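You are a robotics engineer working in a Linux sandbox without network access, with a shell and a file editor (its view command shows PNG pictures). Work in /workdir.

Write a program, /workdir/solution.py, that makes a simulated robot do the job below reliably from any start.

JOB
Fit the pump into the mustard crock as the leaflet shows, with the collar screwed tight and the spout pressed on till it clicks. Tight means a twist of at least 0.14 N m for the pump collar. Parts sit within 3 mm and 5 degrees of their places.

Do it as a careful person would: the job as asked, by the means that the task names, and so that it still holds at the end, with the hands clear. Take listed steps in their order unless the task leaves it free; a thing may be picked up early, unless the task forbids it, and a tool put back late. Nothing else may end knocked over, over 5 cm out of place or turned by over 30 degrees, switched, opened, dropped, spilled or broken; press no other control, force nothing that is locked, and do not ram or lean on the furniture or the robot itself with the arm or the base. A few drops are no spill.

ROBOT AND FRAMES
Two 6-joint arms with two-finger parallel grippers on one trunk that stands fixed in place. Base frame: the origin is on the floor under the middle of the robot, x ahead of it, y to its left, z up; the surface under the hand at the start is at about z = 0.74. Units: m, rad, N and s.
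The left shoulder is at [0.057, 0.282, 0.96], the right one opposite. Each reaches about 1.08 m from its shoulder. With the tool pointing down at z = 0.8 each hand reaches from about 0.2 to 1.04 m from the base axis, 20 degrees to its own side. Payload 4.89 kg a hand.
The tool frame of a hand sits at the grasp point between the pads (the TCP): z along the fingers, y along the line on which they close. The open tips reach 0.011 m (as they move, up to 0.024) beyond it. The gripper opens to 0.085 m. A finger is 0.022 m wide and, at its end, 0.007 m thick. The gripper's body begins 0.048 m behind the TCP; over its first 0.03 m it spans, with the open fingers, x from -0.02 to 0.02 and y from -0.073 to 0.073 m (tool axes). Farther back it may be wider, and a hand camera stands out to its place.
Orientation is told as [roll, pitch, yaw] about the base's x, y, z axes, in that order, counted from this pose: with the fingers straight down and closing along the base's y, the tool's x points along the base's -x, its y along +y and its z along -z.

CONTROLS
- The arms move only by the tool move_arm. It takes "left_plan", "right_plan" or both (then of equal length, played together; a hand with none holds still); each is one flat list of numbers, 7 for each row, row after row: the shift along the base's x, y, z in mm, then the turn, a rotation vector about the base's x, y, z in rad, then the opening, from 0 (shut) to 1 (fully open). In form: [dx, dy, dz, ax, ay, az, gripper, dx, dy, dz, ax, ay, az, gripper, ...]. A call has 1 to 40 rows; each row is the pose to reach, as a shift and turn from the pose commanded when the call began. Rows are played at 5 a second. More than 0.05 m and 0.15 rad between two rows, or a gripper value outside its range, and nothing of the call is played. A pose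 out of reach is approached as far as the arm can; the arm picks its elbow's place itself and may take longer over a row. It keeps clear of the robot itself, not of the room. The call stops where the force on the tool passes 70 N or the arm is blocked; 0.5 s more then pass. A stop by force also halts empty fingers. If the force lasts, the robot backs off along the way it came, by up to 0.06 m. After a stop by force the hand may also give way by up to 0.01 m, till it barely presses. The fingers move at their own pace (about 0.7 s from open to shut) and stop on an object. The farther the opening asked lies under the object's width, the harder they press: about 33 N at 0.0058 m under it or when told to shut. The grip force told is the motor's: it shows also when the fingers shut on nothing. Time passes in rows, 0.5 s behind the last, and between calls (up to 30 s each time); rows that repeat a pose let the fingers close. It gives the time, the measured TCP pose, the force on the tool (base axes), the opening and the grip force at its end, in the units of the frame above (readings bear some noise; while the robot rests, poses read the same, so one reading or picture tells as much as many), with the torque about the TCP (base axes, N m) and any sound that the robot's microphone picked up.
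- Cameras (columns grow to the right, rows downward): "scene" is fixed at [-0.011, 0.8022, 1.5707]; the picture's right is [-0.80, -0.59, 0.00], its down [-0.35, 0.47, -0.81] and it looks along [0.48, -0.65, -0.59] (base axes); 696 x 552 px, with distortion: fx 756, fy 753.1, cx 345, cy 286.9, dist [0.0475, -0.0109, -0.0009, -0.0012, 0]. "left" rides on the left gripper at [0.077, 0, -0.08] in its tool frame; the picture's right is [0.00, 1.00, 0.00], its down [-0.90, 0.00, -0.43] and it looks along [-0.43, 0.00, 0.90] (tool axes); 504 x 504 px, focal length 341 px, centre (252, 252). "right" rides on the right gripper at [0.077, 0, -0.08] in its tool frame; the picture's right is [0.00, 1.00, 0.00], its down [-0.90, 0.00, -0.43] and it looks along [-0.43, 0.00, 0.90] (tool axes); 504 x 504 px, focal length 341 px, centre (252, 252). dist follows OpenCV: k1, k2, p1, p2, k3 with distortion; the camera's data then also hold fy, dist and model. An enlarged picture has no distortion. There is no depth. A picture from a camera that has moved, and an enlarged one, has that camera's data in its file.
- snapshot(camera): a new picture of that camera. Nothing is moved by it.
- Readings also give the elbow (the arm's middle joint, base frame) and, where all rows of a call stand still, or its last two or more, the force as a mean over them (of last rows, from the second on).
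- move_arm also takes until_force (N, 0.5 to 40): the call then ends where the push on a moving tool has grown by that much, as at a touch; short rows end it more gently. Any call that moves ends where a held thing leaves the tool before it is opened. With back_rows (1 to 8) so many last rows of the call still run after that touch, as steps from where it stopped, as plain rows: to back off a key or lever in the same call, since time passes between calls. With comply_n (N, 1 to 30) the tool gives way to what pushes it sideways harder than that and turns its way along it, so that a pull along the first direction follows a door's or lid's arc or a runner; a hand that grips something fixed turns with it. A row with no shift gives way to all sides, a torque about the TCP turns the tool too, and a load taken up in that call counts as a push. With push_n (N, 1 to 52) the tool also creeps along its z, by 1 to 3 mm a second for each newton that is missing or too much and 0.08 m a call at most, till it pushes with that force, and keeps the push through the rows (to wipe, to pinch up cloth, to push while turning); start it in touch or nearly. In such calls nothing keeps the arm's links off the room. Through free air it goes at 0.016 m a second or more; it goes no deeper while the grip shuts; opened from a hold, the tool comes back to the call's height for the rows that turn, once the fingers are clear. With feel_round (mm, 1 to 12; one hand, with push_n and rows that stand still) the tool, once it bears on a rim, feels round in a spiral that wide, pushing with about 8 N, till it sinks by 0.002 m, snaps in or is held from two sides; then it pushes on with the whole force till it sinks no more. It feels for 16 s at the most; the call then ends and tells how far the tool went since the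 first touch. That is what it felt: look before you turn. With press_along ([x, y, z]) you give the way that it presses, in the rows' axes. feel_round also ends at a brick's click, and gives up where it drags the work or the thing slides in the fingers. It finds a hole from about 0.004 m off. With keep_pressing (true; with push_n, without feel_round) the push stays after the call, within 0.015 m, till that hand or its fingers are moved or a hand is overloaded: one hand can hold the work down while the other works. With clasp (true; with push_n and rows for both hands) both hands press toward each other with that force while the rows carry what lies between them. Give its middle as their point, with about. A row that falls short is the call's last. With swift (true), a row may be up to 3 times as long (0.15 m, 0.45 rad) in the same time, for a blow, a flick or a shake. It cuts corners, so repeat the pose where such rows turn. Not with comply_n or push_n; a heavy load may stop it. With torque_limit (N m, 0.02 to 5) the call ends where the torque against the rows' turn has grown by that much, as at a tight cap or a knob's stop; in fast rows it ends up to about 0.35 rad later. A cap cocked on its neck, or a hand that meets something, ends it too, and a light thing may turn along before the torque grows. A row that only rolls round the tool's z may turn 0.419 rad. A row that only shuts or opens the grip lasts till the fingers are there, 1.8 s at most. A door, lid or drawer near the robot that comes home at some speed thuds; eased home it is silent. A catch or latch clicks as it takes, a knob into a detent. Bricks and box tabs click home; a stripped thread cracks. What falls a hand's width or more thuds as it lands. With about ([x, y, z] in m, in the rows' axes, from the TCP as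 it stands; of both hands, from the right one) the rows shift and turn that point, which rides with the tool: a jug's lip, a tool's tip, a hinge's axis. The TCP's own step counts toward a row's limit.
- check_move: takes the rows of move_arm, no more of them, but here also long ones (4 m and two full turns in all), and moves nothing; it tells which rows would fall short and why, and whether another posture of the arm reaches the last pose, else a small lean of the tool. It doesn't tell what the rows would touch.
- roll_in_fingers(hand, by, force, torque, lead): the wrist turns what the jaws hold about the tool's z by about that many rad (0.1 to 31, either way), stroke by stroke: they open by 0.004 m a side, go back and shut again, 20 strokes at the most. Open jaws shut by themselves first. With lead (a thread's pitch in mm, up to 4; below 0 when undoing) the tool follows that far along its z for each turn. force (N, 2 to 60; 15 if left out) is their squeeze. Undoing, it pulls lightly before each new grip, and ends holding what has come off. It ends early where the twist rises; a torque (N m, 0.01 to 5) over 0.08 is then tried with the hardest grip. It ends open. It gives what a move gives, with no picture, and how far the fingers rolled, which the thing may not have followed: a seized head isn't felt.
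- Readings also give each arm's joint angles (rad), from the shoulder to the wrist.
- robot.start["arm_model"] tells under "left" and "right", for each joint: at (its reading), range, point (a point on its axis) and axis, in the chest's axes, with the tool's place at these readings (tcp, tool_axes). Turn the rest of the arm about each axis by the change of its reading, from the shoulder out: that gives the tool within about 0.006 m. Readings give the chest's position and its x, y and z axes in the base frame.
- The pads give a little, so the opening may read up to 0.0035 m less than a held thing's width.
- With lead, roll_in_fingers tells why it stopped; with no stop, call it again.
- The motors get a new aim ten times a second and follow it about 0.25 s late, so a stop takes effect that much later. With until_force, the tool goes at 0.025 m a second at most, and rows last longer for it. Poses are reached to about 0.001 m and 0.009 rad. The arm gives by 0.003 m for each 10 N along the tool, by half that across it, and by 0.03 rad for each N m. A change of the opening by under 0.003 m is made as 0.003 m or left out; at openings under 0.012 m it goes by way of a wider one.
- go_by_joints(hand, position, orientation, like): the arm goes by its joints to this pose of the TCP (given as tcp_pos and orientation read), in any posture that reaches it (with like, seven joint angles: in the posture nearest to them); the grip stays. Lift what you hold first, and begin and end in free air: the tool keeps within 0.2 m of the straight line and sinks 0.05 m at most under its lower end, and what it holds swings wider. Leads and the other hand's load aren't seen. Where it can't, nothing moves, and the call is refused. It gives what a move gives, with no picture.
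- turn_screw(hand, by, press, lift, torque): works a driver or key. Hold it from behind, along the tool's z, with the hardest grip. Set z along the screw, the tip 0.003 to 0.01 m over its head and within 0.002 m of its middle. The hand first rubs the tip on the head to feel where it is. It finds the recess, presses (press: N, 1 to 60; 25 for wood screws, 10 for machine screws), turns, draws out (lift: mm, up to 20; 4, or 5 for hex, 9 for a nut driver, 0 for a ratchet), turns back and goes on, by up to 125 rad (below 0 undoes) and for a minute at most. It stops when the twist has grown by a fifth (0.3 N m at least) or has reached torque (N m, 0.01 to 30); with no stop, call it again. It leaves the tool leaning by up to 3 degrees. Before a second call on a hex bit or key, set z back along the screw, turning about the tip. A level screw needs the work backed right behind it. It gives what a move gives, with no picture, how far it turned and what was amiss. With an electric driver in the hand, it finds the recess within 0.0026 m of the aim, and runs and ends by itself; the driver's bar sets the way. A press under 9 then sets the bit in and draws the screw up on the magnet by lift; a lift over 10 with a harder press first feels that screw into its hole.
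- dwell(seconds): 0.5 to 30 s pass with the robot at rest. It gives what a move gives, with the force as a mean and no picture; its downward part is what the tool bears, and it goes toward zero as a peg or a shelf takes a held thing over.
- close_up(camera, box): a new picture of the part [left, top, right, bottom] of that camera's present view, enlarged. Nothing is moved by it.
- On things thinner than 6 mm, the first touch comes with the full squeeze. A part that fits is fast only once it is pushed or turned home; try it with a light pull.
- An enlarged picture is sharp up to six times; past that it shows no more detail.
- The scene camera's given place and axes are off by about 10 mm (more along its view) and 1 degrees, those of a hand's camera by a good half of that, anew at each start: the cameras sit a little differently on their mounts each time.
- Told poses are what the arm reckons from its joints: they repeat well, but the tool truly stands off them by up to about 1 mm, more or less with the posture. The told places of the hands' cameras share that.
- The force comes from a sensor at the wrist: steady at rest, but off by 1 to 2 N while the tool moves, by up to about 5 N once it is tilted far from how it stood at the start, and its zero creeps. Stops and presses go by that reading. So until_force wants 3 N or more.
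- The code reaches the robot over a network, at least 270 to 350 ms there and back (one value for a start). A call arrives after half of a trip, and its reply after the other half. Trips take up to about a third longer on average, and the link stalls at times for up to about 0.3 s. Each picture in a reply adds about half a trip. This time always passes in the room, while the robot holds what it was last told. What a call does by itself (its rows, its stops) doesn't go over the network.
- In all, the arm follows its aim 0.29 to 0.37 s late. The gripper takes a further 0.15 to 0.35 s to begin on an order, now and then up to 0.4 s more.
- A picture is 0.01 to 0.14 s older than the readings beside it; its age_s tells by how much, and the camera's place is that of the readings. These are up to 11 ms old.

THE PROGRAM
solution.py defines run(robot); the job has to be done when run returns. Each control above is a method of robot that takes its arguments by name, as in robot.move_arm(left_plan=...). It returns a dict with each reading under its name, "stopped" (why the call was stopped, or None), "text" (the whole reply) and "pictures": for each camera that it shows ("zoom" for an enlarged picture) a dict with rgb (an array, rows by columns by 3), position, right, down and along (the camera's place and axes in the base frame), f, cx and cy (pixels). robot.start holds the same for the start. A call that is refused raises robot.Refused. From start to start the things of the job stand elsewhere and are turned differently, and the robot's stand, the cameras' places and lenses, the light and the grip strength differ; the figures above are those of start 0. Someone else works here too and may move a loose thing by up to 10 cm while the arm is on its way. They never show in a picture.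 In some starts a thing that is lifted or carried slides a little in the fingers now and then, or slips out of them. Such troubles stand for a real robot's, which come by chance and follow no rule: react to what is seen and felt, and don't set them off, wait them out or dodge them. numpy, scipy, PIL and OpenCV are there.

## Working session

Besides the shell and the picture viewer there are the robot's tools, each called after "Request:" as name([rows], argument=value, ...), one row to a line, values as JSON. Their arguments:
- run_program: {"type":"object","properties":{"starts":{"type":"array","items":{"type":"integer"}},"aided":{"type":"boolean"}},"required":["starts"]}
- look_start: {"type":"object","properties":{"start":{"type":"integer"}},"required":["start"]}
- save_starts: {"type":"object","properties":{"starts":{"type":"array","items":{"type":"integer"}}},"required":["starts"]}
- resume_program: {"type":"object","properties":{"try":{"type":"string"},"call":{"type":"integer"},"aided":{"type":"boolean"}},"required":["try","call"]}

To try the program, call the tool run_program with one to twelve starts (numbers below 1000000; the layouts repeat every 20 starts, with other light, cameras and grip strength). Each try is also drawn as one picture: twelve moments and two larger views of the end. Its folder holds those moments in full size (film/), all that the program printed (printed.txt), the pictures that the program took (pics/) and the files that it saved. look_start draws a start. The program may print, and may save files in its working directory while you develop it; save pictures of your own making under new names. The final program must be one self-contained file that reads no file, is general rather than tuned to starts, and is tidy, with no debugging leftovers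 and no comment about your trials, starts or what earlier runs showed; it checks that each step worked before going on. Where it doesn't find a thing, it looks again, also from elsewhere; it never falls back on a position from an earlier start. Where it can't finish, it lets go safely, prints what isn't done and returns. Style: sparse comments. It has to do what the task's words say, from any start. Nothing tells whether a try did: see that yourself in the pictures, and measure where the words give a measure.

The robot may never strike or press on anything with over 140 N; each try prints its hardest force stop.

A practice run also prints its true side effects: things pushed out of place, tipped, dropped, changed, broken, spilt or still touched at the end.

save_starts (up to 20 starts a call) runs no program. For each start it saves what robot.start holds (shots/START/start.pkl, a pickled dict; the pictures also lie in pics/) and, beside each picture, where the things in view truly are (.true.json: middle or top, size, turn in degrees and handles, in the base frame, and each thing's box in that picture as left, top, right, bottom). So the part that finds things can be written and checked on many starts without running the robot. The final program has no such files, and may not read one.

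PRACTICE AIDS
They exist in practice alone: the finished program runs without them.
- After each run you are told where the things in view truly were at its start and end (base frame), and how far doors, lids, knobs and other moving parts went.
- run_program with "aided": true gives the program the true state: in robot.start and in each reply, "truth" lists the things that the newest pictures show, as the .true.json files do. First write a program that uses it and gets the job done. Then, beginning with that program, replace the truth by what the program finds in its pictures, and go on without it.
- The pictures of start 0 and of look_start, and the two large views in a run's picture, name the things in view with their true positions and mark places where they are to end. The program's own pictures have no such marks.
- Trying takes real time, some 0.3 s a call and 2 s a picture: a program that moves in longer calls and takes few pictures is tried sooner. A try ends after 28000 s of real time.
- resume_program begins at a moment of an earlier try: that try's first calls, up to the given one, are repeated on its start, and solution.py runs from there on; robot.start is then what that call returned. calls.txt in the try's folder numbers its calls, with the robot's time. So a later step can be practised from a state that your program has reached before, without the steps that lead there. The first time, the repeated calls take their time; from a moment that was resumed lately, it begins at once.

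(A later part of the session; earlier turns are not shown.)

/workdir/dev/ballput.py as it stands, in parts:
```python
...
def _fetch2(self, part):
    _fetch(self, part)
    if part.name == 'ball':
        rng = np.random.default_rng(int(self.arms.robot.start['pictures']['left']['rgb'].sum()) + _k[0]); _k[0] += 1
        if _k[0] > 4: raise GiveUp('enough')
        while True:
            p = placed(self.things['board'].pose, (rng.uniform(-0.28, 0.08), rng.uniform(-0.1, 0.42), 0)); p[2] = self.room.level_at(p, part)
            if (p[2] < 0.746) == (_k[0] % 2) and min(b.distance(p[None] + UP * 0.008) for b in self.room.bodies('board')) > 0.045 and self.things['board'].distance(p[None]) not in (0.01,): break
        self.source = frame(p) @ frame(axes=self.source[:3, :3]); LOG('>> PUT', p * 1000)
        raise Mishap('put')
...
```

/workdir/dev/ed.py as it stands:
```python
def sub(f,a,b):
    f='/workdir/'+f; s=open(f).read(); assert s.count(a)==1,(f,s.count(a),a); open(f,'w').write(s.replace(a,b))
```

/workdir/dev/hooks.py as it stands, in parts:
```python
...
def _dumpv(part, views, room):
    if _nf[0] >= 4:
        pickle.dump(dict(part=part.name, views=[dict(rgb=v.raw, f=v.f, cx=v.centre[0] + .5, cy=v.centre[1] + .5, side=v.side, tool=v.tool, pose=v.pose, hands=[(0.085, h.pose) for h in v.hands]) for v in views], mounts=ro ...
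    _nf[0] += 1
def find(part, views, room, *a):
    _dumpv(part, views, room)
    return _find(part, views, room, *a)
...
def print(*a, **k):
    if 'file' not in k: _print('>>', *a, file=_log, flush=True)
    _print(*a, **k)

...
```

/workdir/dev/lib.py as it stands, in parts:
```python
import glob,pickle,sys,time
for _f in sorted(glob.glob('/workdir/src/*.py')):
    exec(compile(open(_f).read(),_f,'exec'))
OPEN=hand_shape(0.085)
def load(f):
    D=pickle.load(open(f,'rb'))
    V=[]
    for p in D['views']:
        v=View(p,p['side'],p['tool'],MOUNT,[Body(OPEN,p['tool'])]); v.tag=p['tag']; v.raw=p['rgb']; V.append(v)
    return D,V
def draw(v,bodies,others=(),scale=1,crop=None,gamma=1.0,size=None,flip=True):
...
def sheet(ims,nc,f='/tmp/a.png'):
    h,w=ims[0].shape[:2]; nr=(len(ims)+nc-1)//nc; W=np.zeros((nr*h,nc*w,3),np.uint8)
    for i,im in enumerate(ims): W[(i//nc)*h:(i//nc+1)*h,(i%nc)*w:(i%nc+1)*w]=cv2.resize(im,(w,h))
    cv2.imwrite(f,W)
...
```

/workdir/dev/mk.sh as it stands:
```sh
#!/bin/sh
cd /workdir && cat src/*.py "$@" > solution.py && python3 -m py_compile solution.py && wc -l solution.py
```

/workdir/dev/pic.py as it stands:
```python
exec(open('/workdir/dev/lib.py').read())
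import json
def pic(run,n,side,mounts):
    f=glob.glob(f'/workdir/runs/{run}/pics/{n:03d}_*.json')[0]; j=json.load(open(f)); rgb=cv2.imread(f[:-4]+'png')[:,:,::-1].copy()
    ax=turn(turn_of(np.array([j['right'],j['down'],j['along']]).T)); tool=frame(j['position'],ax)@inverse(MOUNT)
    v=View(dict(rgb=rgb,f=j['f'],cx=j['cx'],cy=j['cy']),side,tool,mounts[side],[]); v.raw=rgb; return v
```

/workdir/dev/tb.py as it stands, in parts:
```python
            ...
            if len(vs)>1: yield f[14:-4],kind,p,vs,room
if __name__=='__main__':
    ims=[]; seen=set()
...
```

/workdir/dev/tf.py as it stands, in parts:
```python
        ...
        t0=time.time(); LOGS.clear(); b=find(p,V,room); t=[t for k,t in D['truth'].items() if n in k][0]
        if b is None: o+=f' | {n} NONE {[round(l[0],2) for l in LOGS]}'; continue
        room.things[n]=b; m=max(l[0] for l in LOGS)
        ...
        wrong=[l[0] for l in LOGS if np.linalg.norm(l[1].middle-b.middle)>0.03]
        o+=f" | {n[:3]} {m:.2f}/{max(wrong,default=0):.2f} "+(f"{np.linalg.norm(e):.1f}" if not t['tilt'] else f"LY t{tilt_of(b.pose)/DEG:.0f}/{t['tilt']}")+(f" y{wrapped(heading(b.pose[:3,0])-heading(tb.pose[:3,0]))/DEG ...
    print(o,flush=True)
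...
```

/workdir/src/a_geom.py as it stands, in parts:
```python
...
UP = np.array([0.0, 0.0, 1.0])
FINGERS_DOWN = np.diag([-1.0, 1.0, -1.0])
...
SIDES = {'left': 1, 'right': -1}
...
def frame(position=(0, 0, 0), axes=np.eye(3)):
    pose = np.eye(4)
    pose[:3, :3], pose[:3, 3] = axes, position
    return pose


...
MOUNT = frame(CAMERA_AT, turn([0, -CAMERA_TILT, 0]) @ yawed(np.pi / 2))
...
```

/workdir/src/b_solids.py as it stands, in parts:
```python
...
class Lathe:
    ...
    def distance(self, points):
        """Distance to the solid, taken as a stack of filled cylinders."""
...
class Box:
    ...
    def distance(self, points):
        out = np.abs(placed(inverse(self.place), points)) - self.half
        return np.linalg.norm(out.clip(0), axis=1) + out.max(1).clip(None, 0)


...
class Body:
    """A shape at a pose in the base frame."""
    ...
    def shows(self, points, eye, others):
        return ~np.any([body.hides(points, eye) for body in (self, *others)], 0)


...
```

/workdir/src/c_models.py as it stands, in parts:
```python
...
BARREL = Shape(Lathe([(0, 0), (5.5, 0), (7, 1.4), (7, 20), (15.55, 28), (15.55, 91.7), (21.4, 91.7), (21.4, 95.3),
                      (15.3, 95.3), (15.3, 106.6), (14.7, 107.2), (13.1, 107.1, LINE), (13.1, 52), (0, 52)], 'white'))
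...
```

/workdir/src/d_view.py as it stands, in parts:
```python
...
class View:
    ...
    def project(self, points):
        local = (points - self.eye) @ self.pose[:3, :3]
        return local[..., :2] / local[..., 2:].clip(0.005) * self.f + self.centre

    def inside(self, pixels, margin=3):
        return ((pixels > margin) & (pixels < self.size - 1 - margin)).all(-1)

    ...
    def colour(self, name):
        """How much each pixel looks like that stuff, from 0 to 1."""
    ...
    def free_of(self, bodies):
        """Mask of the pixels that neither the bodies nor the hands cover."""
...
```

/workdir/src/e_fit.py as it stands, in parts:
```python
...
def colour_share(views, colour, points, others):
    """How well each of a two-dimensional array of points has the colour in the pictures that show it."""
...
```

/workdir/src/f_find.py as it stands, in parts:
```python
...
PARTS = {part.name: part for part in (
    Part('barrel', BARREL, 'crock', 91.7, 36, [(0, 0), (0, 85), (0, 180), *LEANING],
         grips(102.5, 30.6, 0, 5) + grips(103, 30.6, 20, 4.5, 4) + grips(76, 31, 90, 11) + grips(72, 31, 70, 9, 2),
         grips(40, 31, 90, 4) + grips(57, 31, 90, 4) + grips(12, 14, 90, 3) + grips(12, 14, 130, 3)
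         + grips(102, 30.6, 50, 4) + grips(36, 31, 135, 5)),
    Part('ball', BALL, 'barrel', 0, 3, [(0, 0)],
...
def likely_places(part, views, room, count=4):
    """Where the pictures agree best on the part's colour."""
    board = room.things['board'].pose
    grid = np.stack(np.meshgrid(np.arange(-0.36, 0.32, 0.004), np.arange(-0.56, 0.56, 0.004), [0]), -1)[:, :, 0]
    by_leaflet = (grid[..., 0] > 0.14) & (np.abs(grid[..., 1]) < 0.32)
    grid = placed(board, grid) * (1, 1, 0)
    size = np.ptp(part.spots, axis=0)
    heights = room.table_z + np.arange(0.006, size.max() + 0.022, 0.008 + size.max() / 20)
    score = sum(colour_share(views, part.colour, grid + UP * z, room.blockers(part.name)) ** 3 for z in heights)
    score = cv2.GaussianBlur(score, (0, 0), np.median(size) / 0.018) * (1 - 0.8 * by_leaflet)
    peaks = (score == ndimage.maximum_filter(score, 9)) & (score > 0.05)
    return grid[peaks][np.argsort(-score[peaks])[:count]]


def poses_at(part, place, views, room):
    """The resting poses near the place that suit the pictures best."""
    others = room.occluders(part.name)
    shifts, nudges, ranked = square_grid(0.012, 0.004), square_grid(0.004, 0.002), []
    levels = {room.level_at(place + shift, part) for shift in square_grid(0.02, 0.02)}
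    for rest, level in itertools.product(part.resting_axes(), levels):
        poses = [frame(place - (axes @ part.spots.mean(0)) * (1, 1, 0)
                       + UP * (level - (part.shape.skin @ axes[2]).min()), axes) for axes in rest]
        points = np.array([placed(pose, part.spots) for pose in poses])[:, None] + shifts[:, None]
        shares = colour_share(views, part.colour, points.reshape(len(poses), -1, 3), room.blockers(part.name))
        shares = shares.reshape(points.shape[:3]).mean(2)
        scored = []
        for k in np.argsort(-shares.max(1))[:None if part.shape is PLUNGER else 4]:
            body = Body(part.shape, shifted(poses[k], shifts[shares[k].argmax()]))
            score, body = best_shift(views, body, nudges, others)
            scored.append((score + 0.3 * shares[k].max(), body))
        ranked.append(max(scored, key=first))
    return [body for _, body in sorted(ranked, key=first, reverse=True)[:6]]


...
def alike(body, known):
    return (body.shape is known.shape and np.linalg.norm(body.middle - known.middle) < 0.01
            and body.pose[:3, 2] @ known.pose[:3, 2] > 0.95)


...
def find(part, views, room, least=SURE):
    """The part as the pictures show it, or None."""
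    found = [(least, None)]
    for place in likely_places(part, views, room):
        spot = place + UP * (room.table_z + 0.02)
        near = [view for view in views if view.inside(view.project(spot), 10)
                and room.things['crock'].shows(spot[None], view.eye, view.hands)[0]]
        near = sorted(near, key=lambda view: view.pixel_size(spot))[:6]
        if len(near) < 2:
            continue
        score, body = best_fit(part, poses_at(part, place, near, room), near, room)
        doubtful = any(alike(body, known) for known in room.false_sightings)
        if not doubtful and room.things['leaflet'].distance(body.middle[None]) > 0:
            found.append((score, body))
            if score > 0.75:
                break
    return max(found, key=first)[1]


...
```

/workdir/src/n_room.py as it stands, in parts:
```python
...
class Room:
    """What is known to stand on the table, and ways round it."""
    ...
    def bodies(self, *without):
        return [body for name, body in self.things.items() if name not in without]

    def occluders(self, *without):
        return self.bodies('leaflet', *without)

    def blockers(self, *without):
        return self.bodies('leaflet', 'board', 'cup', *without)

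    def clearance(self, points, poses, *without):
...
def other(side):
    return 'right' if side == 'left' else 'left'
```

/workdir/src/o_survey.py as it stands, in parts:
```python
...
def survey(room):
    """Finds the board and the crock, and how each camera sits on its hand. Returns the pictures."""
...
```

View /tmp/a.png

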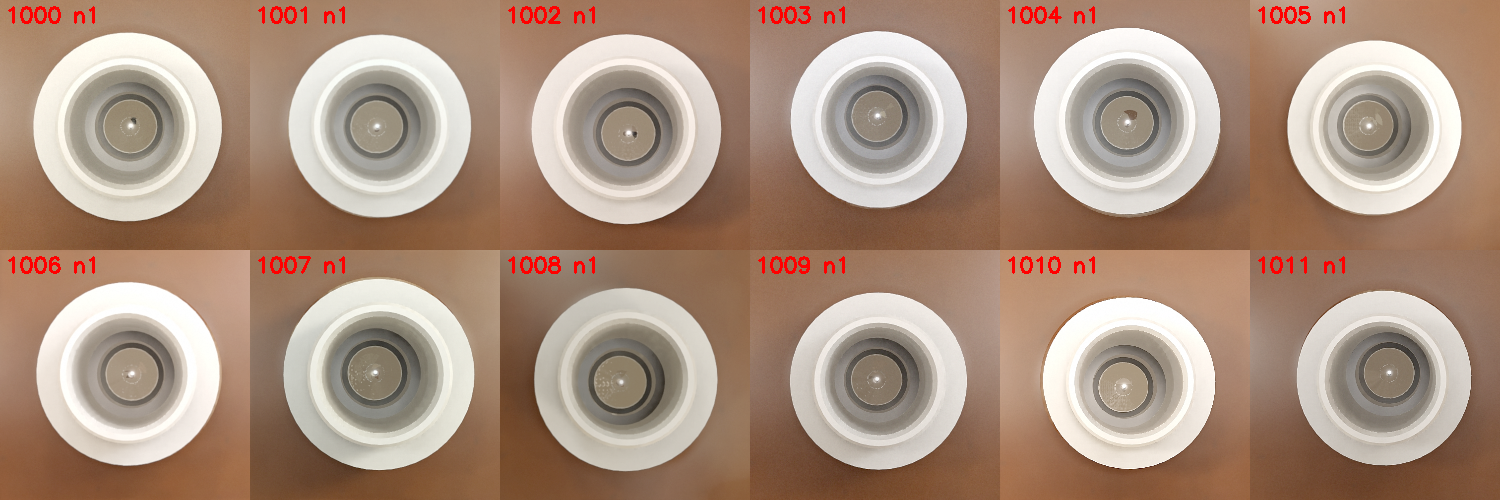

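Request:
run_program(starts=[1012,1013,1014,1015,1016,1017,1018,1019,2020,2021,2022,2023])

```text
start 1012: the program ran to its end; ended at 601 s after 326 calls; force stops 0; side effects: none; picture: runs/030_start1012/film.png
truly, at the start (base frame, m): pump barrel middle [0.609, 0.268, 0.793], turned 118.0 degrees; valve ball middle [0.532, 0.125, 0.767], turned -90.0 degrees; pump plunger middle [0.486, 0.154, 0.798], turned -95.0 degrees; pump collar middle [0.633, -0.218, 0.769], turned 104.0 degrees; pump spout middle [0.476, -0.168, 0.767], turned -94.0 degrees; mustard crock middle [0.592, -0.015, 0.809], turned -90.0 degrees; blue prep board middle [0.592, -0.015, 0.771], turned -90.0 degrees; mustard pump leaflet middle [0.854, -0.054, 0.873], turned -96.0 degrees
truly, at the end (base frame, m): pump barrel middle [0.592, -0.014, 0.828], turned 120.0 degrees; pump plunger middle [0.593, -0.015, 0.873], turned -97.0 degrees; pump collar middle [0.592, -0.015, 0.872], turned 106.0 degrees; pump spout middle [0.569, -0.015, 0.92], turned -90.0 degrees
collar: it is not where it was
The pump is fitted.

start 1013: the program ran to its end; ended at 527 s after 263 calls; force stops 0; side effects: none; picture: runs/030_start1013/film.png
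truly, at the start (base frame, m): pump barrel middle [0.617, 0.177, 0.805], turned -46.0 degrees; valve ball middle [0.532, 0.125, 0.767], turned -90.0 degrees; pump plunger middle [0.542, 0.251, 0.798], turned 167.0 degrees; pump collar middle [0.624, -0.184, 0.769], turned -22.0 degrees; pump spout middle [0.492, -0.175, 0.767], turned -146.0 degrees; mustard crock middle [0.592, -0.015, 0.809], turned -90.0 degrees; blue prep board middle [0.592, -0.015, 0.771], turned -90.0 degrees
truly, at the end (base frame, m): pump barrel middle [0.592, -0.015, 0.828], turned -47.0 degrees; valve ball middle [0.592, -0.015, 0.81], turned -1.0 degrees; pump plunger middle [0.593, -0.016, 0.873], turned 167.0 degrees; pump collar middle [0.592, -0.016, 0.872], turned -25.0 degrees; pump spout middle [0.569, -0.016, 0.92], turned -90.0 degrees
The pump is fitted.

start 1014: the program ran to its end; ended at 519 s after 260 calls; force stops 0; side effects: none; picture: runs/030_start1014/film.png
truly, at the start (base frame, m): pump barrel middle [0.684, 0.22, 0.793], turned -38.0 degrees; valve ball middle [0.582, 0.075, 0.767], turned -90.0 degrees; pump plunger middle [0.526, -0.157, 0.798], turned 31.0 degrees; pump collar middle [0.689, -0.313, 0.769], turned 180.0 degrees; pump spout middle [0.589, -0.301, 0.767], turned 102.0 degrees; mustard crock middle [0.642, -0.065, 0.809], turned -90.0 degrees
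truly, at the end (base frame, m): pump barrel middle [0.642, -0.065, 0.828], turned -34.0 degrees; valve ball middle [0.642, -0.065, 0.81], turned -144.0 degrees; pump plunger middle [0.642, -0.065, 0.873], turned 33.0 degrees; pump collar middle [0.642, -0.065, 0.872], turned -173.0 degrees; pump spout middle [0.618, -0.065, 0.92], turned -90.0 degrees
The pump is fitted.

start 1015: the program ran to its end; ended at 589 s after 307 calls; force stops 0; side effects: none; picture: runs/030_start1015/film.png
truly, at the start (base frame, m): pump barrel middle [0.75, 0.176, 0.805], turned 93.0 degrees; valve ball middle [0.582, 0.175, 0.767], turned -90.0 degrees; pump plunger middle [0.587, 0.26, 0.798], turned -172.0 degrees; pump collar middle [0.71, -0.14, 0.769], turned -54.0 degrees; pump spout middle [0.605, -0.247, 0.767], turned 12.0 degrees; mustard crock middle [0.642, 0.035, 0.809], turned -90.0 degrees; blue prep board middle [0.642, 0.035, 0.771], turned -90.0 degrees
truly, at the end (base frame, m): pump barrel middle [0.642, 0.034, 0.828], turned 91.0 degrees; pump plunger middle [0.641, 0.034, 0.873], turned -168.0 degrees; pump collar middle [0.642, 0.034, 0.872], turned -100.0 degrees; pump spout middle [0.618, 0.034, 0.92], turned -90.0 degrees
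collar: it is not where it was
The pump is fitted.

start 1016: the program ran to its end; ended at 523 s after 264 calls; force stops 0; side effects: none; picture: runs/030_start1016/film.png
truly, at the start (base frame, m): pump barrel middle [0.698, 0.132, 0.805], turned -53.0 degrees; valve ball middle [0.532, 0.125, 0.767], turned -90.0 degrees; pump plunger middle [0.413, -0.009, 0.749], turned -99.0 degrees; pump collar middle [0.686, -0.136, 0.769], turned 74.0 degrees; pump spout middle [0.458, -0.259, 0.756], turned 1.0 degrees; mustard crock middle [0.592, -0.015, 0.809], turned -90.0 degrees; blue prep board middle [0.592, -0.015, 0.771], turned -90.0 degrees; mustard pump leaflet middle [0.852, 0.085, 0.873], turned -90.0 degrees
truly, at the end (base frame, m): pump barrel middle [0.593, -0.015, 0.828], turned -53.0 degrees; valve ball middle [0.593, -0.015, 0.81], turned -91.0 degrees; pump plunger middle [0.592, -0.015, 0.873], turned 26.0 degrees; pump collar middle [0.592, -0.015, 0.872], turned 77.0 degrees; pump spout middle [0.569, -0.015, 0.92], turned -90.0 degrees
The pump is fitted.

start 1017: the program ran to its end; ended at 551 s after 261 calls; force stops 0; side effects: none; picture: runs/030_start1017/film.png
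truly, at the start (base frame, m): pump barrel middle [0.626, 0.157, 0.805], turned -122.0 degrees; valve ball middle [0.532, 0.075, 0.767], turned -90.0 degrees; pump plunger middle [0.479, 0.049, 0.798], turned 166.0 degrees; pump collar middle [0.579, -0.253, 0.769], turned -26.0 degrees; pump spout middle [0.437, -0.058, 0.752], turned -110.0 degrees; mustard crock middle [0.592, -0.065, 0.809], turned -90.0 degrees; mustard pump leaflet middle [0.864, -0.063, 0.873], turned -87.0 degrees; blue prep board middle [0.592, -0.065, 0.771], turned -90.0 degrees
truly, at the end (base frame, m): pump barrel middle [0.592, -0.065, 0.828], turned -122.0 degrees; valve ball middle [0.592, -0.065, 0.81], turned -90.0 degrees; pump plunger middle [0.592, -0.066, 0.873], turned 166.0 degrees; pump collar middle [0.592, -0.065, 0.872], turned -19.0 degrees; pump spout middle [0.569, -0.065, 0.92], turned -91.0 degrees
The pump is fitted.

start 1018: the program ran to its end; ended at 527 s after 259 calls; force stops 0; side effects: none; picture: runs/030_start1018/film.png
truly, at the start (base frame, m): pump barrel middle [0.707, 0.273, 0.805], turned -132.0 degrees; valve ball middle [0.582, 0.175, 0.767], turned -90.0 degrees; pump plunger middle [0.618, 0.169, 0.798], turned -102.0 degrees; pump collar middle [0.653, -0.223, 0.769], turned -123.0 degrees; pump spout middle [0.557, -0.204, 0.767], turned 177.0 degrees; mustard crock middle [0.642, 0.035, 0.809], turned -90.0 degrees; blue prep board middle [0.642, 0.035, 0.771], turned -90.0 degrees
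truly, at the end (base frame, m): pump barrel middle [0.643, 0.034, 0.828], turned -132.0 degrees; valve ball middle [0.643, 0.034, 0.81], turned -134.0 degrees; pump plunger middle [0.643, 0.034, 0.873], turned -102.0 degrees; pump collar middle [0.642, 0.034, 0.872], turned -113.0 degrees; pump spout middle [0.619, 0.034, 0.92], turned -90.0 degrees
The pump is fitted.

start 1019: the program ran to its end; ended at 528 s after 262 calls; force stops 0; side effects: none; picture: runs/030_start1019/film.png
truly, at the start (base frame, m): pump barrel middle [0.679, 0.232, 0.805], turned 6.0 degrees; valve ball middle [0.532, 0.125, 0.767], turned -90.0 degrees; pump plunger middle [0.586, 0.167, 0.798], turned 76.0 degrees; pump collar middle [0.654, -0.223, 0.769], turned 93.0 degrees; pump spout middle [0.549, -0.167, 0.767], turned 38.0 degrees; mustard crock middle [0.592, -0.015, 0.809], turned -90.0 degrees; blue prep board middle [0.592, -0.015, 0.771], turned -90.0 degrees; mustard pump leaflet middle [0.851, -0.072, 0.873], turned -83.0 degrees
truly, at the end (base frame, m): pump barrel middle [0.592, -0.015, 0.828], turned 3.0 degrees; valve ball middle [0.592, -0.015, 0.81], turned -52.0 degrees; pump plunger middle [0.592, -0.015, 0.873], turned 74.0 degrees; pump collar middle [0.592, -0.015, 0.872], turned 100.0 degrees; pump spout middle [0.568, -0.015, 0.92], turned -90.0 degrees
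The pump is fitted.

start 2020: the program ran to its end; ended at 622 s after 320 calls; force stops 0; side effects: none; picture: runs/030_start2020/film.png
truly, at the start (base frame, m): pump barrel middle [0.657, 0.18, 0.805], turned 132.0 degrees; valve ball middle [0.532, 0.125, 0.767], turned -90.0 degrees; pump plunger middle [0.526, 0.229, 0.798], turned -143.0 degrees; pump collar middle [0.638, -0.191, 0.769], turned 14.0 degrees; pump spout middle [0.509, -0.211, 0.767], turned 101.0 degrees; mustard crock middle [0.592, -0.015, 0.809], turned -90.0 degrees; blue prep board middle [0.592, -0.015, 0.771], turned -90.0 degrees; mustard pump leaflet middle [0.853, 0.009, 0.873], turned -89.0 degrees
truly, at the end (base frame, m): pump plunger middle [0.593, -0.016, 0.873], turned -147.0 degrees; pump collar middle [0.592, -0.015, 0.872], turned 14.0 degrees; pump spout middle [0.569, -0.016, 0.92], turned -91.0 degrees
spout: it slipped out of the fingers
The pump is fitted.

start 2021: the program ran to its end; ended at 898 s after 449 calls; force stops 0; side effects: none; picture: runs/030_start2021/film.png
truly, at the start (base frame, m): pump barrel middle [0.625, 0.212, 0.805], turned -106.0 degrees; valve ball middle [0.532, 0.125, 0.767], turned -90.0 degrees; pump plunger middle [0.407, 0.148, 0.749], turned 70.0 degrees; pump collar middle [0.667, -0.145, 0.769], turned 16.0 degrees; pump spout middle [0.571, -0.198, 0.767], turned -7.0 degrees; mustard crock middle [0.592, -0.015, 0.809], turned -90.0 degrees; blue prep board middle [0.592, -0.015, 0.771], turned -90.0 degrees; mustard pump leaflet middle [0.834, 0.063, 0.873], turned -92.0 degrees
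truly, at the end (base frame, m): pump plunger middle [0.591, -0.016, 0.873], turned -147.0 degrees; pump collar middle [0.592, -0.015, 0.872], turned 37.0 degrees; pump spout middle [0.568, -0.015, 0.92], turned -90.0 degrees
plunger: it slipped out of the fingers
plunger: it has to be laid down for another grip
spout: it is not where it was
The pump is fitted.

start 2022: the program ran to its end; ended at 630 s after 320 calls; force stops 0; side effects: none; picture: runs/030_start2022/film.png
truly, at the start (base frame, m): pump barrel middle [0.623, 0.262, 0.793], turned 62.0 degrees; valve ball middle [0.532, 0.125, 0.767], turned -90.0 degrees; pump plunger middle [0.483, 0.165, 0.798], turned -34.0 degrees; pump collar middle [0.643, -0.266, 0.769], turned -114.0 degrees; pump spout middle [0.539, -0.207, 0.767], turned 163.0 degrees; mustard crock middle [0.592, -0.015, 0.809], turned -90.0 degrees; blue prep board middle [0.592, -0.015, 0.771], turned -90.0 degrees; mustard pump leaflet middle [0.84, 0.032, 0.873], turned -86.0 degrees
truly, at the end (base frame, m): pump plunger middle [0.591, -0.016, 0.873], turned -35.0 degrees; pump collar middle [0.592, -0.016, 0.872], turned -103.0 degrees; pump spout middle [0.568, -0.016, 0.92], turned -90.0 degrees
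spout: it slipped out of the fingers
The pump is fitted.

start 2023: the program crashed; ended at 189 s after 105 calls; force stops 0; side effects: none; picture: runs/030_start2023/film.png
truly, at the start (base frame, m): pump barrel middle [0.691, 0.03, 0.805], turned 41.0 degrees; valve ball middle [0.532, 0.025, 0.767], turned -90.0 degrees; pump plunger middle [0.539, 0.138, 0.798], turned -131.0 degrees; pump collar middle [0.631, -0.326, 0.769], turned 65.0 degrees; pump spout middle [0.485, -0.263, 0.767], turned -113.0 degrees; mustard crock middle [0.592, -0.115, 0.809], turned -90.0 degrees; blue prep board middle [0.592, -0.115, 0.771], turned -90.0 degrees; mustard pump leaflet middle [0.833, -0.061, 0.873], turned -90.0 degrees
truly, at the end (base frame, m): pump barrel middle [0.592, -0.114, 0.828], turned 41.0 degrees; valve ball middle [0.532, 0.025, 0.767], turned -90.0 degrees; pump plunger middle [0.539, 0.138, 0.798], turned -131.0 degrees; pump collar middle [0.631, -0.326, 0.769], turned 65.0 degrees; pump spout middle [0.485, -0.263, 0.767], turned -113.0 degrees; mustard crock middle [0.592, -0.115, 0.809], turned -90.0 degrees; blue prep board middle [0.592, -0.115, 0.771], turned -90.0 degrees; mustard pump leaflet middle [0.833, -0.061, 0.873], turned -90.0 degrees
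ball: it is not where it was
Traceback (most recent call last):
  File "solution.py", line 1698, in run
    job.persist(*steps[0][1:])
    ~~~~~~~~~~~^^^^^^^^^^^^^^^
  File "solution.py", line 1306, in persist
    return step(part)
  File "solution.py", line 1323, in fit
    self.fetch(part)
    ~~~~~~~~~~^^^^^^
  File "solution.py", line 1465, in fetch
    self.locate(part)
    ~~~~~~~~~~~^^^^^^
  File "solution.py", line 1357, in locate
    sighting = find(part, views, room, 0.8 * SURE)
  File "solution.py", line 769, in find
    for place in likely_places(part, views, room):
                 ~~~~~~~~~~~~~^^^^^^^^^^^^^^^^^^^
  File "solution.py", line 681, in likely_places
    score = cv2.GaussianBlur(score, (0, 0), np.median(size) / 0.018) * (1 - 0.8 * by_leaflet)
            ~~~~~~~~~~~~~~~~~~~~~~~~~~~~~~~~~~~~~~~~~~~~~~~~~~~~~~~~~^~~~~~~~~~~~~~~~~~~~~~~~
ValueError: operands could not be broadcast together with shapes (4,1) (280,170)
```

```bash
cd /workdir; tail -32 runs/030_start2023/calls.txt | tr '\n' ';'; ls runs/030_start2023/pics | grep png | tail -12 | tr '\n' ' '; python3 - <<'E'
import cv2,glob,json,numpy as np
fs=sorted(glob.glob('/workdir/runs/030_start2023/pics/*.png'))[-8:]
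ims=[]
for f in fs:
    j=json.load(open(f[:-3]+'json')); print(f[-14:],j['position'],j['along'],j['f'])
    im=cv2.resize(cv2.imread(f)[::-1,::-1],(375,375)); cv2.putText(im,f[-14:],(5,22),0,0.7,(0,0,255),2); ims.append(im)
cv2.imwrite('/tmp/a.png',np.vstack([np.hstack(ims[:4]),np.hstack(ims[4:])]))
E
dev/mk.sh dev/hooks.py; sed -i 's/if _nf\[0\] >= 4:/if _nf[0] >= 4:/' dev/hooks.py
```

```text
74 130.2 s close_up;75 130.6 s close_up;76 131.4 s check_move;77 135.6 s move_arm;78 136.1 s check_move;79 139.9 s move_arm;80 146.3 s check_move;81 146.7 s check_move;82 150.5 s move_arm;83 150.9 s close_up;84 151.7 s check_move;85 156.4 s move_arm;86 156.8 s snapshot;87 157.2 s check_move;88 160.6 s move_arm;89 161.1 s check_move;90 164.2 s move_arm;91 164.6 s snapshot;92 165.1 s check_move;93 168.6 s move_arm;94 168.9 s snapshot;95 169.8 s check_move;96 173.2 s move_arm;97 173.6 s check_move;98 177.5 s move_arm;99 177.9 s check_move;100 181.6 s move_arm;101 181.9 s check_move;102 185.7 s move_arm;103 186.0 s check_move;104 188.2 s move_arm;105 188.5 s close_up;069_zoom.png 078_zoom.png 079_zoom.png 082_zoom.png 083_zoom.png 090_zoom.png 091_zoom.png 101_zoom.png 105_left.png 110_right.png 114_right.png 127_zoom.png s/083_zoom.png [0.5671, -0.393, 0.9997] [0.0865, 0.9222, -0.3769] 877.1
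s/090_zoom.png [0.5147, -0.1139, 1.0341] [0.4366, 0.0042, -0.8996] 877.1
s/091_zoom.png [0.5671, -0.393, 0.9997] [0.0865, 0.9222, -0.3769] 1364.4
s/101_zoom.png [0.7665, 0.3325, 0.8631] [0.7466, -0.2043, -0.6331] 1719.1
s/105_left.png [0.5491, 0.1252, 1.1009] [0.1145, -0.6321, -0.7663] 341.1
/110_right.png [0.5929, -0.1156, 1.2101] [-0.0029, -0.0022, -1.0] 341.1
/114_right.png [0.5505, -0.3571, 1.1004] [0.1115, 0.6314, -0.7674] 341.1
s/127_zoom.png [0.593, -0.115, 1.0719] [-0.0002, -0.0007, -1.0] 1719.1
1807 solution.py
```

View /tmp/a.png

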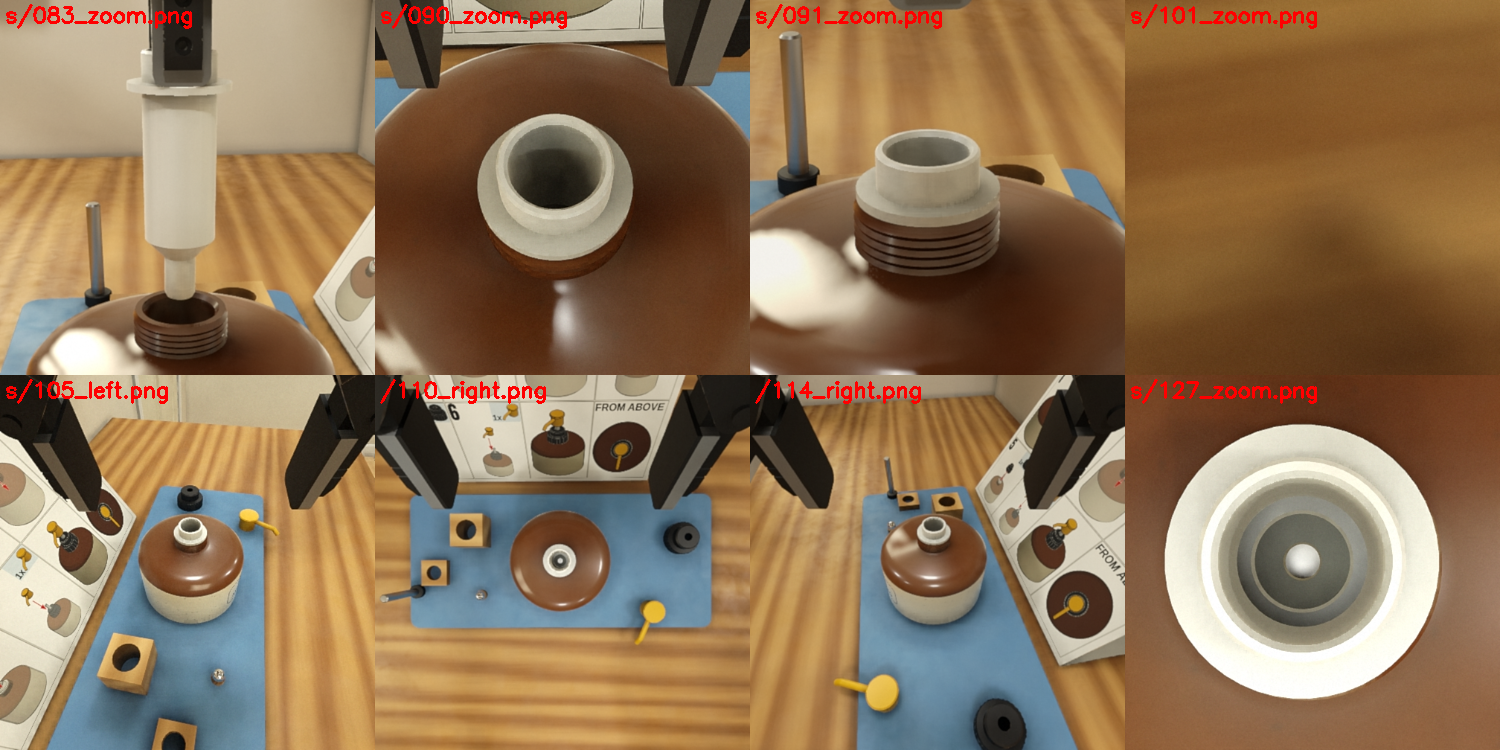

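Request:
run_program(starts=[2023], aided=true)

```text
start 2023: the program ran to its end; ended at 524 s after 260 calls; force stops 0; side effects: none; picture: runs/031_start2023/film.png
truly, at the start (base frame, m): pump barrel middle [0.691, 0.03, 0.805], turned 41.0 degrees; valve ball middle [0.532, 0.025, 0.767], turned -90.0 degrees; pump plunger middle [0.539, 0.138, 0.798], turned -131.0 degrees; pump collar middle [0.631, -0.326, 0.769], turned 65.0 degrees; pump spout middle [0.485, -0.263, 0.767], turned -113.0 degrees; mustard crock middle [0.592, -0.115, 0.809], turned -90.0 degrees; blue prep board middle [0.592, -0.115, 0.771], turned -90.0 degrees; mustard pump leaflet middle [0.833, -0.061, 0.873], turned -90.0 degrees
truly, at the end (base frame, m): pump barrel middle [0.592, -0.115, 0.828], turned 38.0 degrees; valve ball middle [0.592, -0.115, 0.81], turned -123.0 degrees; pump plunger middle [0.593, -0.115, 0.873], turned -131.0 degrees; pump collar middle [0.592, -0.115, 0.872], turned 73.0 degrees; pump spout middle [0.569, -0.115, 0.92], turned -91.0 degrees
The pump is fitted.
```

```bash
cd /workdir; cat > dev/rs.py <<'E'
# replays the survey of runs from their pictures: rs.py part|all run...
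exec(open('/workdir/dev/pic.py').read())
import re
LOGS=[];_m=match
def match(part,body,views,room):
    m=_m(part,body,views,room); LOGS.append((m,body,views)); return m
def replay(run):
    fs=[f for f in sorted(glob.glob(f'/workdir/runs/{run}/pics/*.json')) if not f.split('/')[-1].startswith('000')]
    fs=list(itertools.takewhile(lambda f:'zoom' not in f,fs))
    class A: mounts=dict.fromkeys(SIDES,MOUNT); gains={}
    room=Room(A); todo=[(int(f.split('/')[-1][:3]),f.split('_')[-1][:-5]) for f in fs]
    def views(side,aims,points=None):
        out=[]
        while todo and todo[0][1]==side and len(out)<len(aims):
            v=pic(run,*todo.pop(0),A.mounts); o=other(side)
            v.hands=[Body(OPEN,v.tool),Body(OPEN,frame((0.45,0.42*SIDES[o],1.1),FINGERS_DOWN))]; out.append(v)
        return out
    room.views=views
    return survey(room),room
if __name__=='__main__':
  for run in sys.argv[2:]:
    run=run.rstrip('/').split('/')[-1]; V,room=replay(run); o=run; t0=time.time()
    for n in ('barrel','spout','collar','plunger','ball'):
        LOGS.clear(); b=find(PARTS[n],V,room)
        if b is None: o+=f' | {n} NONE'; continue
        room.things[n]=b; wrong=[l for l in LOGS if np.linalg.norm(l[1].middle-b.middle)>0.03]
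        o+=f" | {n[:3]} {max(l[0] for l in LOGS if l[1] is b):.2f}/{max([l[0] for l in wrong],default=0):.2f}"
        if n==sys.argv[1]:
            for l in LOGS: print(f'   {l[0]:.2f}',l[1].middle*1000,len(l[2]))
            sheet([draw(v,[b],size=240,crop=0.04,gamma=0.7) for v in [l for l in LOGS if l[1] is b][0][2]],6)
    print(o,(room.things['ball'].middle-room.things['board'].middle)*1000 if 'ball' in room.things else '',f'{time.time()-t0:.0f}s',flush=True)
E
OMP_NUM_THREADS=1 python3 dev/rs.py ball 030_start2023
```

```text
   0.68 [532.58  23.92 766.81] 6
   0.67 [531.87  25.08 766.81] 6
   0.75 [892.91 297.5  747.81] 2
030_start2023 | bar 0.84/0.00 | spo 0.84/0.00 | col 0.87/0.00 | plu 0.87/0.65 | bal 0.75/0.68 [299.96 413.9    2.37] 19s
```

View /tmp/a.png

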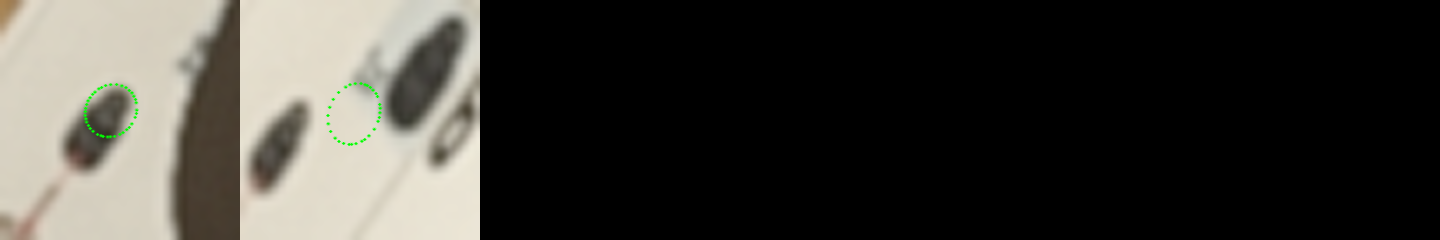

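```bash
cd /workdir; grep -n "occluders\|blockers" src/*.py | cut -c1-170; cat > /tmp/e1.py <<'E'
exec(open('/workdir/dev/ed.py').read())
sub('src/n_room.py',"""    def occluders(self, *without):
        return self.bodies('leaflet', *without)

    def blockers(self, *without):
        return self.bodies('leaflet', 'board', 'cup', *without)
""","""    def blockers(self, *without):
        return self.bodies('board', 'cup', *without)
""")
import glob
for f in glob.glob('/workdir/src/*.py')+glob.glob('/workdir/dev/*.py'):
    if 'good' in f: continue
    s=open(f).read(); open(f,'w').write(s.replace('room.occluders(','room.bodies('))
sub('src/f_find.py',"""    by_leaflet = (grid[..., 0] > 0.14) & (np.abs(grid[..., 1]) < 0.32)
""","")
sub('src/f_find.py',""" * (1 - 0.8 * by_leaflet)""","")
sub('src/f_find.py',"""    for place in likely_places(part, views, room):
        spot = place + UP * (room.table_z + 0.02)
        near = [view for view in views if view.inside(view.project(spot), 10)
                and room.things['crock'].shows(spot[None], view.eye, view.hands)[0]]
""","""    for place in likely_places(part, views, room) if views else ():
        spot = place + UP * (room.table_z + 0.02)
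        near = [view for view in views if view.inside(view.project(spot), 10)
                and room.things['crock'].shows(spot[None], view.eye, (room.things['leaflet'], *view.hands))[0]]
""")
sub('src/f_find.py',"""        doubtful = any(alike(body, known) for known in room.false_sightings)
        if not doubtful and room.things['leaflet'].distance(body.middle[None]) > 0:
            found.append((score, body))
""","""        # Few pictures agree on a likeness more easily than many.
        score *= min(0.75 + 0.05 * len(near), 1)
        if not any(alike(body, known) for known in room.false_sightings):
            found.append((score, body))
""")
E
python3 /tmp/e1.py; L=$(ls -d runs/029_start* runs/030_start* runs/028_start*); A=$(echo "$L" | awk 'NR%2'); B=$(echo "$L" | awk 'NR%2==0'); export OMP_NUM_THREADS=1; python3 dev/rs.py x $A > /tmp/0.txt 2>&1 & python3 dev/rs.py x $B > /tmp/1.txt 2>&1; wait; cat /tmp/0.txt /tmp/1.txt | sort | cut -c10-
```

```text
src/f_find.py:95:    score = sum(colour_share(views, part.colour, grid + UP * z, room.blockers(part.name)) ** 3 for z in heights)
src/f_find.py:103:    others = room.occluders(part.name)
src/f_find.py:110:        shares = colour_share(views, part.colour, points.reshape(len(poses), -1, 3), room.blockers(part.name))
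src/f_find.py:127:    others, points = room.occluders(part.name), placed(body.pose, part.coat)
src/f_find.py:143:    body = adjust(views, [guess], [slack], reaches, room.occluders(part.name))[0]
src/f_find.py:169:    bodies = [settled(part, fitted(views, body, slack, (5, 4, 3, 2.5, 2, 1.5), room.occluders(part.name)), room)
src/f_find.py:202:    others = room.occluders(part.name)
src/n_room.py:28:    def occluders(self, *without):
src/n_room.py:31:    def blockers(self, *without):
src/q_job.py:116:        body, others = self.things[part.name], self.room.occluders(part.name)
src/q_job.py:151:                              room.occluders(part.name, *names), joined=len(names))
406 | bar 0.91/0.00 | spo 0.88/0.00 | col 0.88/0.00 | plu 0.90/0.66 | bal 0.77/0.00 [-60.42 139.33  21.37] 16s
407 | bar 0.90/0.00 | spo 0.85/0.00 | col 0.87/0.00 | plu 0.73/0.62 | bal 0.77/0.00 [-60.35 139.7   21.37] 21s
408 | bar 0.87/0.00 | spo 0.85/0.00 | col 0.85/0.00 | plu 0.84/0.57 | bal 0.73/0.00 [-60.63 139.97  21.37] 14s
410 | bar 0.91/0.00 | spo 0.85/0.00 | col 0.89/0.00 | plu 0.91/0.68 | bal 0.82/0.00 [-59.96 140.42  21.37] 19s
411 | bar 0.90/0.00 | spo 0.88/0.67 | col 0.85/0.00 | plu 0.91/0.47 | bal 0.76/0.00 [-60.36 139.93  21.37] 15s
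412 | bar 0.90/0.00 | spo 0.84/0.00 | col 0.88/0.00 | plu 0.93/0.63 | bal 0.77/0.00 [-59.75 139.69  21.37] 18s
413 | bar 0.87/0.00 | spo 0.85/0.00 | col 0.88/0.31 | plu 0.88/0.56 | bal 0.76/0.00 [-59.71 140.22  21.37] 18s
414 | bar 0.91/0.00 | spo 0.82/0.00 | col 0.89/0.00 | plu 0.91/0.72 | bal 0.82/0.00 [-60.09 139.66  21.37] 19s
415 | bar 0.88/0.00 | spo 0.88/0.00 | col 0.90/0.00 | plu 0.92/0.57 | bal 0.76/0.00 [-59.98 140.22  21.37] 14s
416 | bar 0.89/0.00 | spo 0.87/0.64 | col 0.87/0.00 | plu 0.77/0.53 | bal 0.78/0.00 [-60.26 139.63  21.37] 19s
418 | bar 0.88/0.00 | spo 0.88/0.00 | col 0.86/0.00 | plu 0.86/0.65 | bal 0.74/0.16 [-59.8  139.47  21.37] 14s
431 | bar 0.85/0.00 | spo 0.88/0.68 | col 0.86/0.00 | plu 0.90/0.56 | bal 0.87/0.00 [-60.28 139.9   21.37] 13s
1000 | bar 0.86/0.00 | spo 0.86/0.00 | col 0.88/0.00 | plu 0.88/0.49 | bal 0.77/0.00 [-60.   139.71  21.37] 13s
1001 | bar 0.85/0.00 | spo 0.87/0.00 | col 0.86/0.00 | plu 0.75/0.49 | bal 0.73/0.55 [-60.56 139.37  21.37] 13s
1002 | bar 0.89/0.00 | spo 0.86/0.00 | col 0.87/0.00 | plu 0.91/0.60 | bal 0.72/0.59 [-59.77 140.28  21.37] 19s
1003 | bar 0.85/0.00 | spo 0.85/0.00 | col 0.87/0.00 | plu 0.88/0.62 | bal 0.79/0.00 [-60.11 139.23  21.37] 19s
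1004 | bar 0.87/0.00 | spo 0.87/0.00 | col 0.86/0.00 | plu 0.91/0.64 | bal 0.77/0.00 [-60.69 139.69  21.37] 19s
1005 | bar 0.87/0.00 | spo 0.87/0.00 | col 0.86/0.00 | plu 0.72/0.62 | bal 0.80/0.00 [-60.02 139.84  21.37] 29s
1006 | bar 0.87/0.00 | spo 0.88/0.00 | col 0.88/0.00 | plu 0.88/0.52 | bal 0.73/0.22 [-60.46 140.13  21.37] 14s
1007 | bar 0.90/0.00 | spo 0.86/0.00 | col 0.89/0.00 | plu 0.71/0.49 | bal 0.79/0.00 [-60.25 140.1   21.37] 20s
1008 | bar 0.88/0.00 | spo 0.88/0.00 | col 0.85/0.00 | plu 0.85/0.55 | bal 0.69/0.00 [-59.72 140.11  21.37] 13s
1009 | bar 0.91/0.00 | spo 0.85/0.65 | col 0.86/0.00 | plu 0.90/0.63 | bal 0.81/0.00 [-60.63 140.08  21.37] 17s
1010 | bar 0.88/0.00 | spo 0.87/0.00 | col 0.86/0.00 | plu 0.92/0.70 | bal 0.84/0.00 [-60.18 139.47  21.37] 17s
1011 | bar 0.91/0.00 | spo 0.91/0.69 | col 0.89/0.00 | plu 0.91/0.48 | bal 0.79/0.00 [-60.67 139.32  21.37] 13s
1012 | bar 0.86/0.00 | spo 0.86/0.00 | col 0.86/0.00 | plu 0.88/0.59 | bal 0.75/0.00 [-60.04 140.34  21.37] 18s
1013 | bar 0.85/0.00 | spo 0.88/0.00 | col 0.89/0.00 | plu 0.90/0.73 | bal 0.78/0.00 [-60.45 139.2   21.37] 17s
1014 | bar 0.91/0.00 | spo 0.84/0.00 | col 0.90/0.00 | plu 0.91/0.72 | bal 0.76/0.00 [-60.08 139.49  21.37] 18s
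1015 | barrel NONE | spo 0.88/0.00 | col 0.87/0.00 | plu 0.87/0.52 | bal 0.85/0.00 [-59.6  140.2   21.37] 12s
1016 | bar 0.89/0.39 | spo 0.87/0.65 | col 0.87/0.00 | plu 0.77/0.54 | bal 0.82/0.00 [-60.31 139.32  21.37] 18s
1017 | bar 0.90/0.00 | spo 0.88/0.68 | col 0.89/0.00 | plu 0.89/0.71 | bal 0.78/0.00 [-60.87 139.19  21.37] 18s
1018 | bar 0.91/0.00 | spo 0.88/0.00 | col 0.86/0.00 | plu 0.88/0.63 | bal 0.86/0.00 [-59.96 140.18  21.37] 14s
1019 | bar 0.89/0.00 | spo 0.86/0.00 | col 0.88/0.00 | plu 0.88/0.64 | bal 0.77/0.00 [-60.07 139.84  21.37] 13s
2020 | bar 0.86/0.00 | spo 0.83/0.00 | col 0.88/0.00 | plu 0.90/0.57 | bal 0.78/0.00 [-59.96 139.5   21.37] 13s
2021 | bar 0.88/0.00 | spo 0.87/0.00 | col 0.87/0.00 | plu 0.83/0.58 | bal 0.80/0.00 [-59.94 139.43  21.37] 12s
2022 | bar 0.90/0.00 | spo 0.88/0.00 | col 0.88/0.00 | plu 0.92/0.62 | bal 0.78/0.00 [-60.56 139.73  21.37] 18s
2023 | bar 0.84/0.00 | spo 0.84/0.00 | col 0.87/0.00 | plu 0.87/0.65 | bal 0.68/0.23 [-60.37 140.32  21.37] 18s
```

```bash
cd /workdir; cat > /tmp/t.py <<'E'
__name__='x'
exec(open('/workdir/dev/rs.py').read())
for run in ('030_start1015','028_start415','029_start1008','028_start408'):
    V,room=replay(run); part=PARTS['barrel']; LOGS.clear()
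    print(likely_places(part,V,room,8)[:,:2].T*1000); b=find(part,V,room)
    for l in LOGS[:9]: print(f'   {l[0]:.2f}',l[1].middle*1000,len(l[2]),end=';')
    print()
E
OMP_NUM_THREADS=1 python3 /tmp/t.py
```

```text
[[ 310.82  677.42  633.42  725.42  457.42  769.42  825.42  861.42]
 [ 379.6  -524.97 -524.9  -525.05 -524.63 -525.11 -525.2  -525.26]]
   0.30 [306.21 399.81 772.52] 2;   0.18 [322.26 375.66 759.91] 2;   0.19 [306.33 389.64 784.76] 2;   0.20 [310.   384.8  789.91] 2;   0.19 [300.42 403.74 762.39] 2;   0.18 [306.66 387.76 772.5 ] 2;
[[ 745.54  460.91  552.91  724.91  500.91  632.91  680.91  592.91]
 [ 174.47 -525.28 -525.36 -525.51 -525.31 -525.43 -525.47 -525.4 ]]
   0.88 [750.09 176.24 805.91] 6;   0.59 [747.67 174.94 805.27] 6;   0.60 [749.58 176.1  805.91] 6;   0.61 [750.55 177.06 791.94] 6;   0.50 [745.75 170.19 802.93] 6;   0.51 [750.12 174.44 793.24] 6;
[[ 735.12  493.21  565.21  677.21  721.21  761.21  881.21  805.21]
 [ 122.59 -624.8  -624.98 -625.27 -625.38 -625.48 -625.79 -625.59]]
   0.88 [740.46 124.62 806.31] 6;   0.58 [739.14 121.65 805.67] 6;   0.39 [733.61 120.59 803.33] 6;   0.33 [735.53 116.94 798.98] 6;   0.31 [740.75 124.01 785.17] 6;   0.29 [734.1  117.5  806.97] 6;
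[[ 733.51  627.3   715.3   887.3   499.3   755.3   811.3   282.7 ]
 [ 123.83 -624.42 -624.21 -623.8  -624.73 -624.12 -623.98 -373.24]]
   0.87 [738.83 125.65 806.43] 6;   0.59 [738.23 126.02 806.43] 6;   0.44 [732.13 121.46 803.45] 6;   0.57 [738.21 122.62 805.79] 6;   0.38 [738.52 120.42 799.09] 6;   0.39 [745.78 111.01 785.73] 6;
```

```bash
cd /workdir; cat > /tmp/t.py <<'E'
__name__='x'
exec(open('/workdir/dev/rs.py').read())
for run in ('030_start1015','028_start415'):
    V,room=replay(run); part=PARTS['barrel']; LOGS.clear()
    pts=np.array([[(0.75,0.176,z) for z in np.arange(0.746,0.87,0.0134)]])
    print(colour_share(V,'white',pts,room.blockers()),colour_share(V,'white',pts,room.blockers('leaflet')))
    if '1015' in run:
        b=Body(BARREL,frame((0.75,0.176,0.752)))
        ims=[]
        for v in V:
            if v.inside(v.project(b.middle),10):
                v.raw=v.rgb; a=draw(v,[b],size=180,crop=0.08,gamma=0.7); v.raw=255*np.dstack([v.colour('white'),v.colour('white'),v.free_of(room.blockers())]); ims.append(np.vstack([a,draw(v,[b],size=180,crop=0.08)]))
        sheet(ims,8)
E
OMP_NUM_THREADS=1 python3 /tmp/t.py
```

```text
[[0.49 0.83 0.95 0.91 0.43 0.43 0.43 0.   0.27 0.  ]] [[0.49 0.83 0.96 0.97 0.89 0.89 0.89 0.76 0.68 0.63]]
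[[0.59 0.83 0.95 0.91 0.87 0.87 0.77 0.56 0.77 0.  ]] [[0.59 0.83 0.97 0.97 0.97 0.97 0.97 0.8  0.65 0.71]]
```

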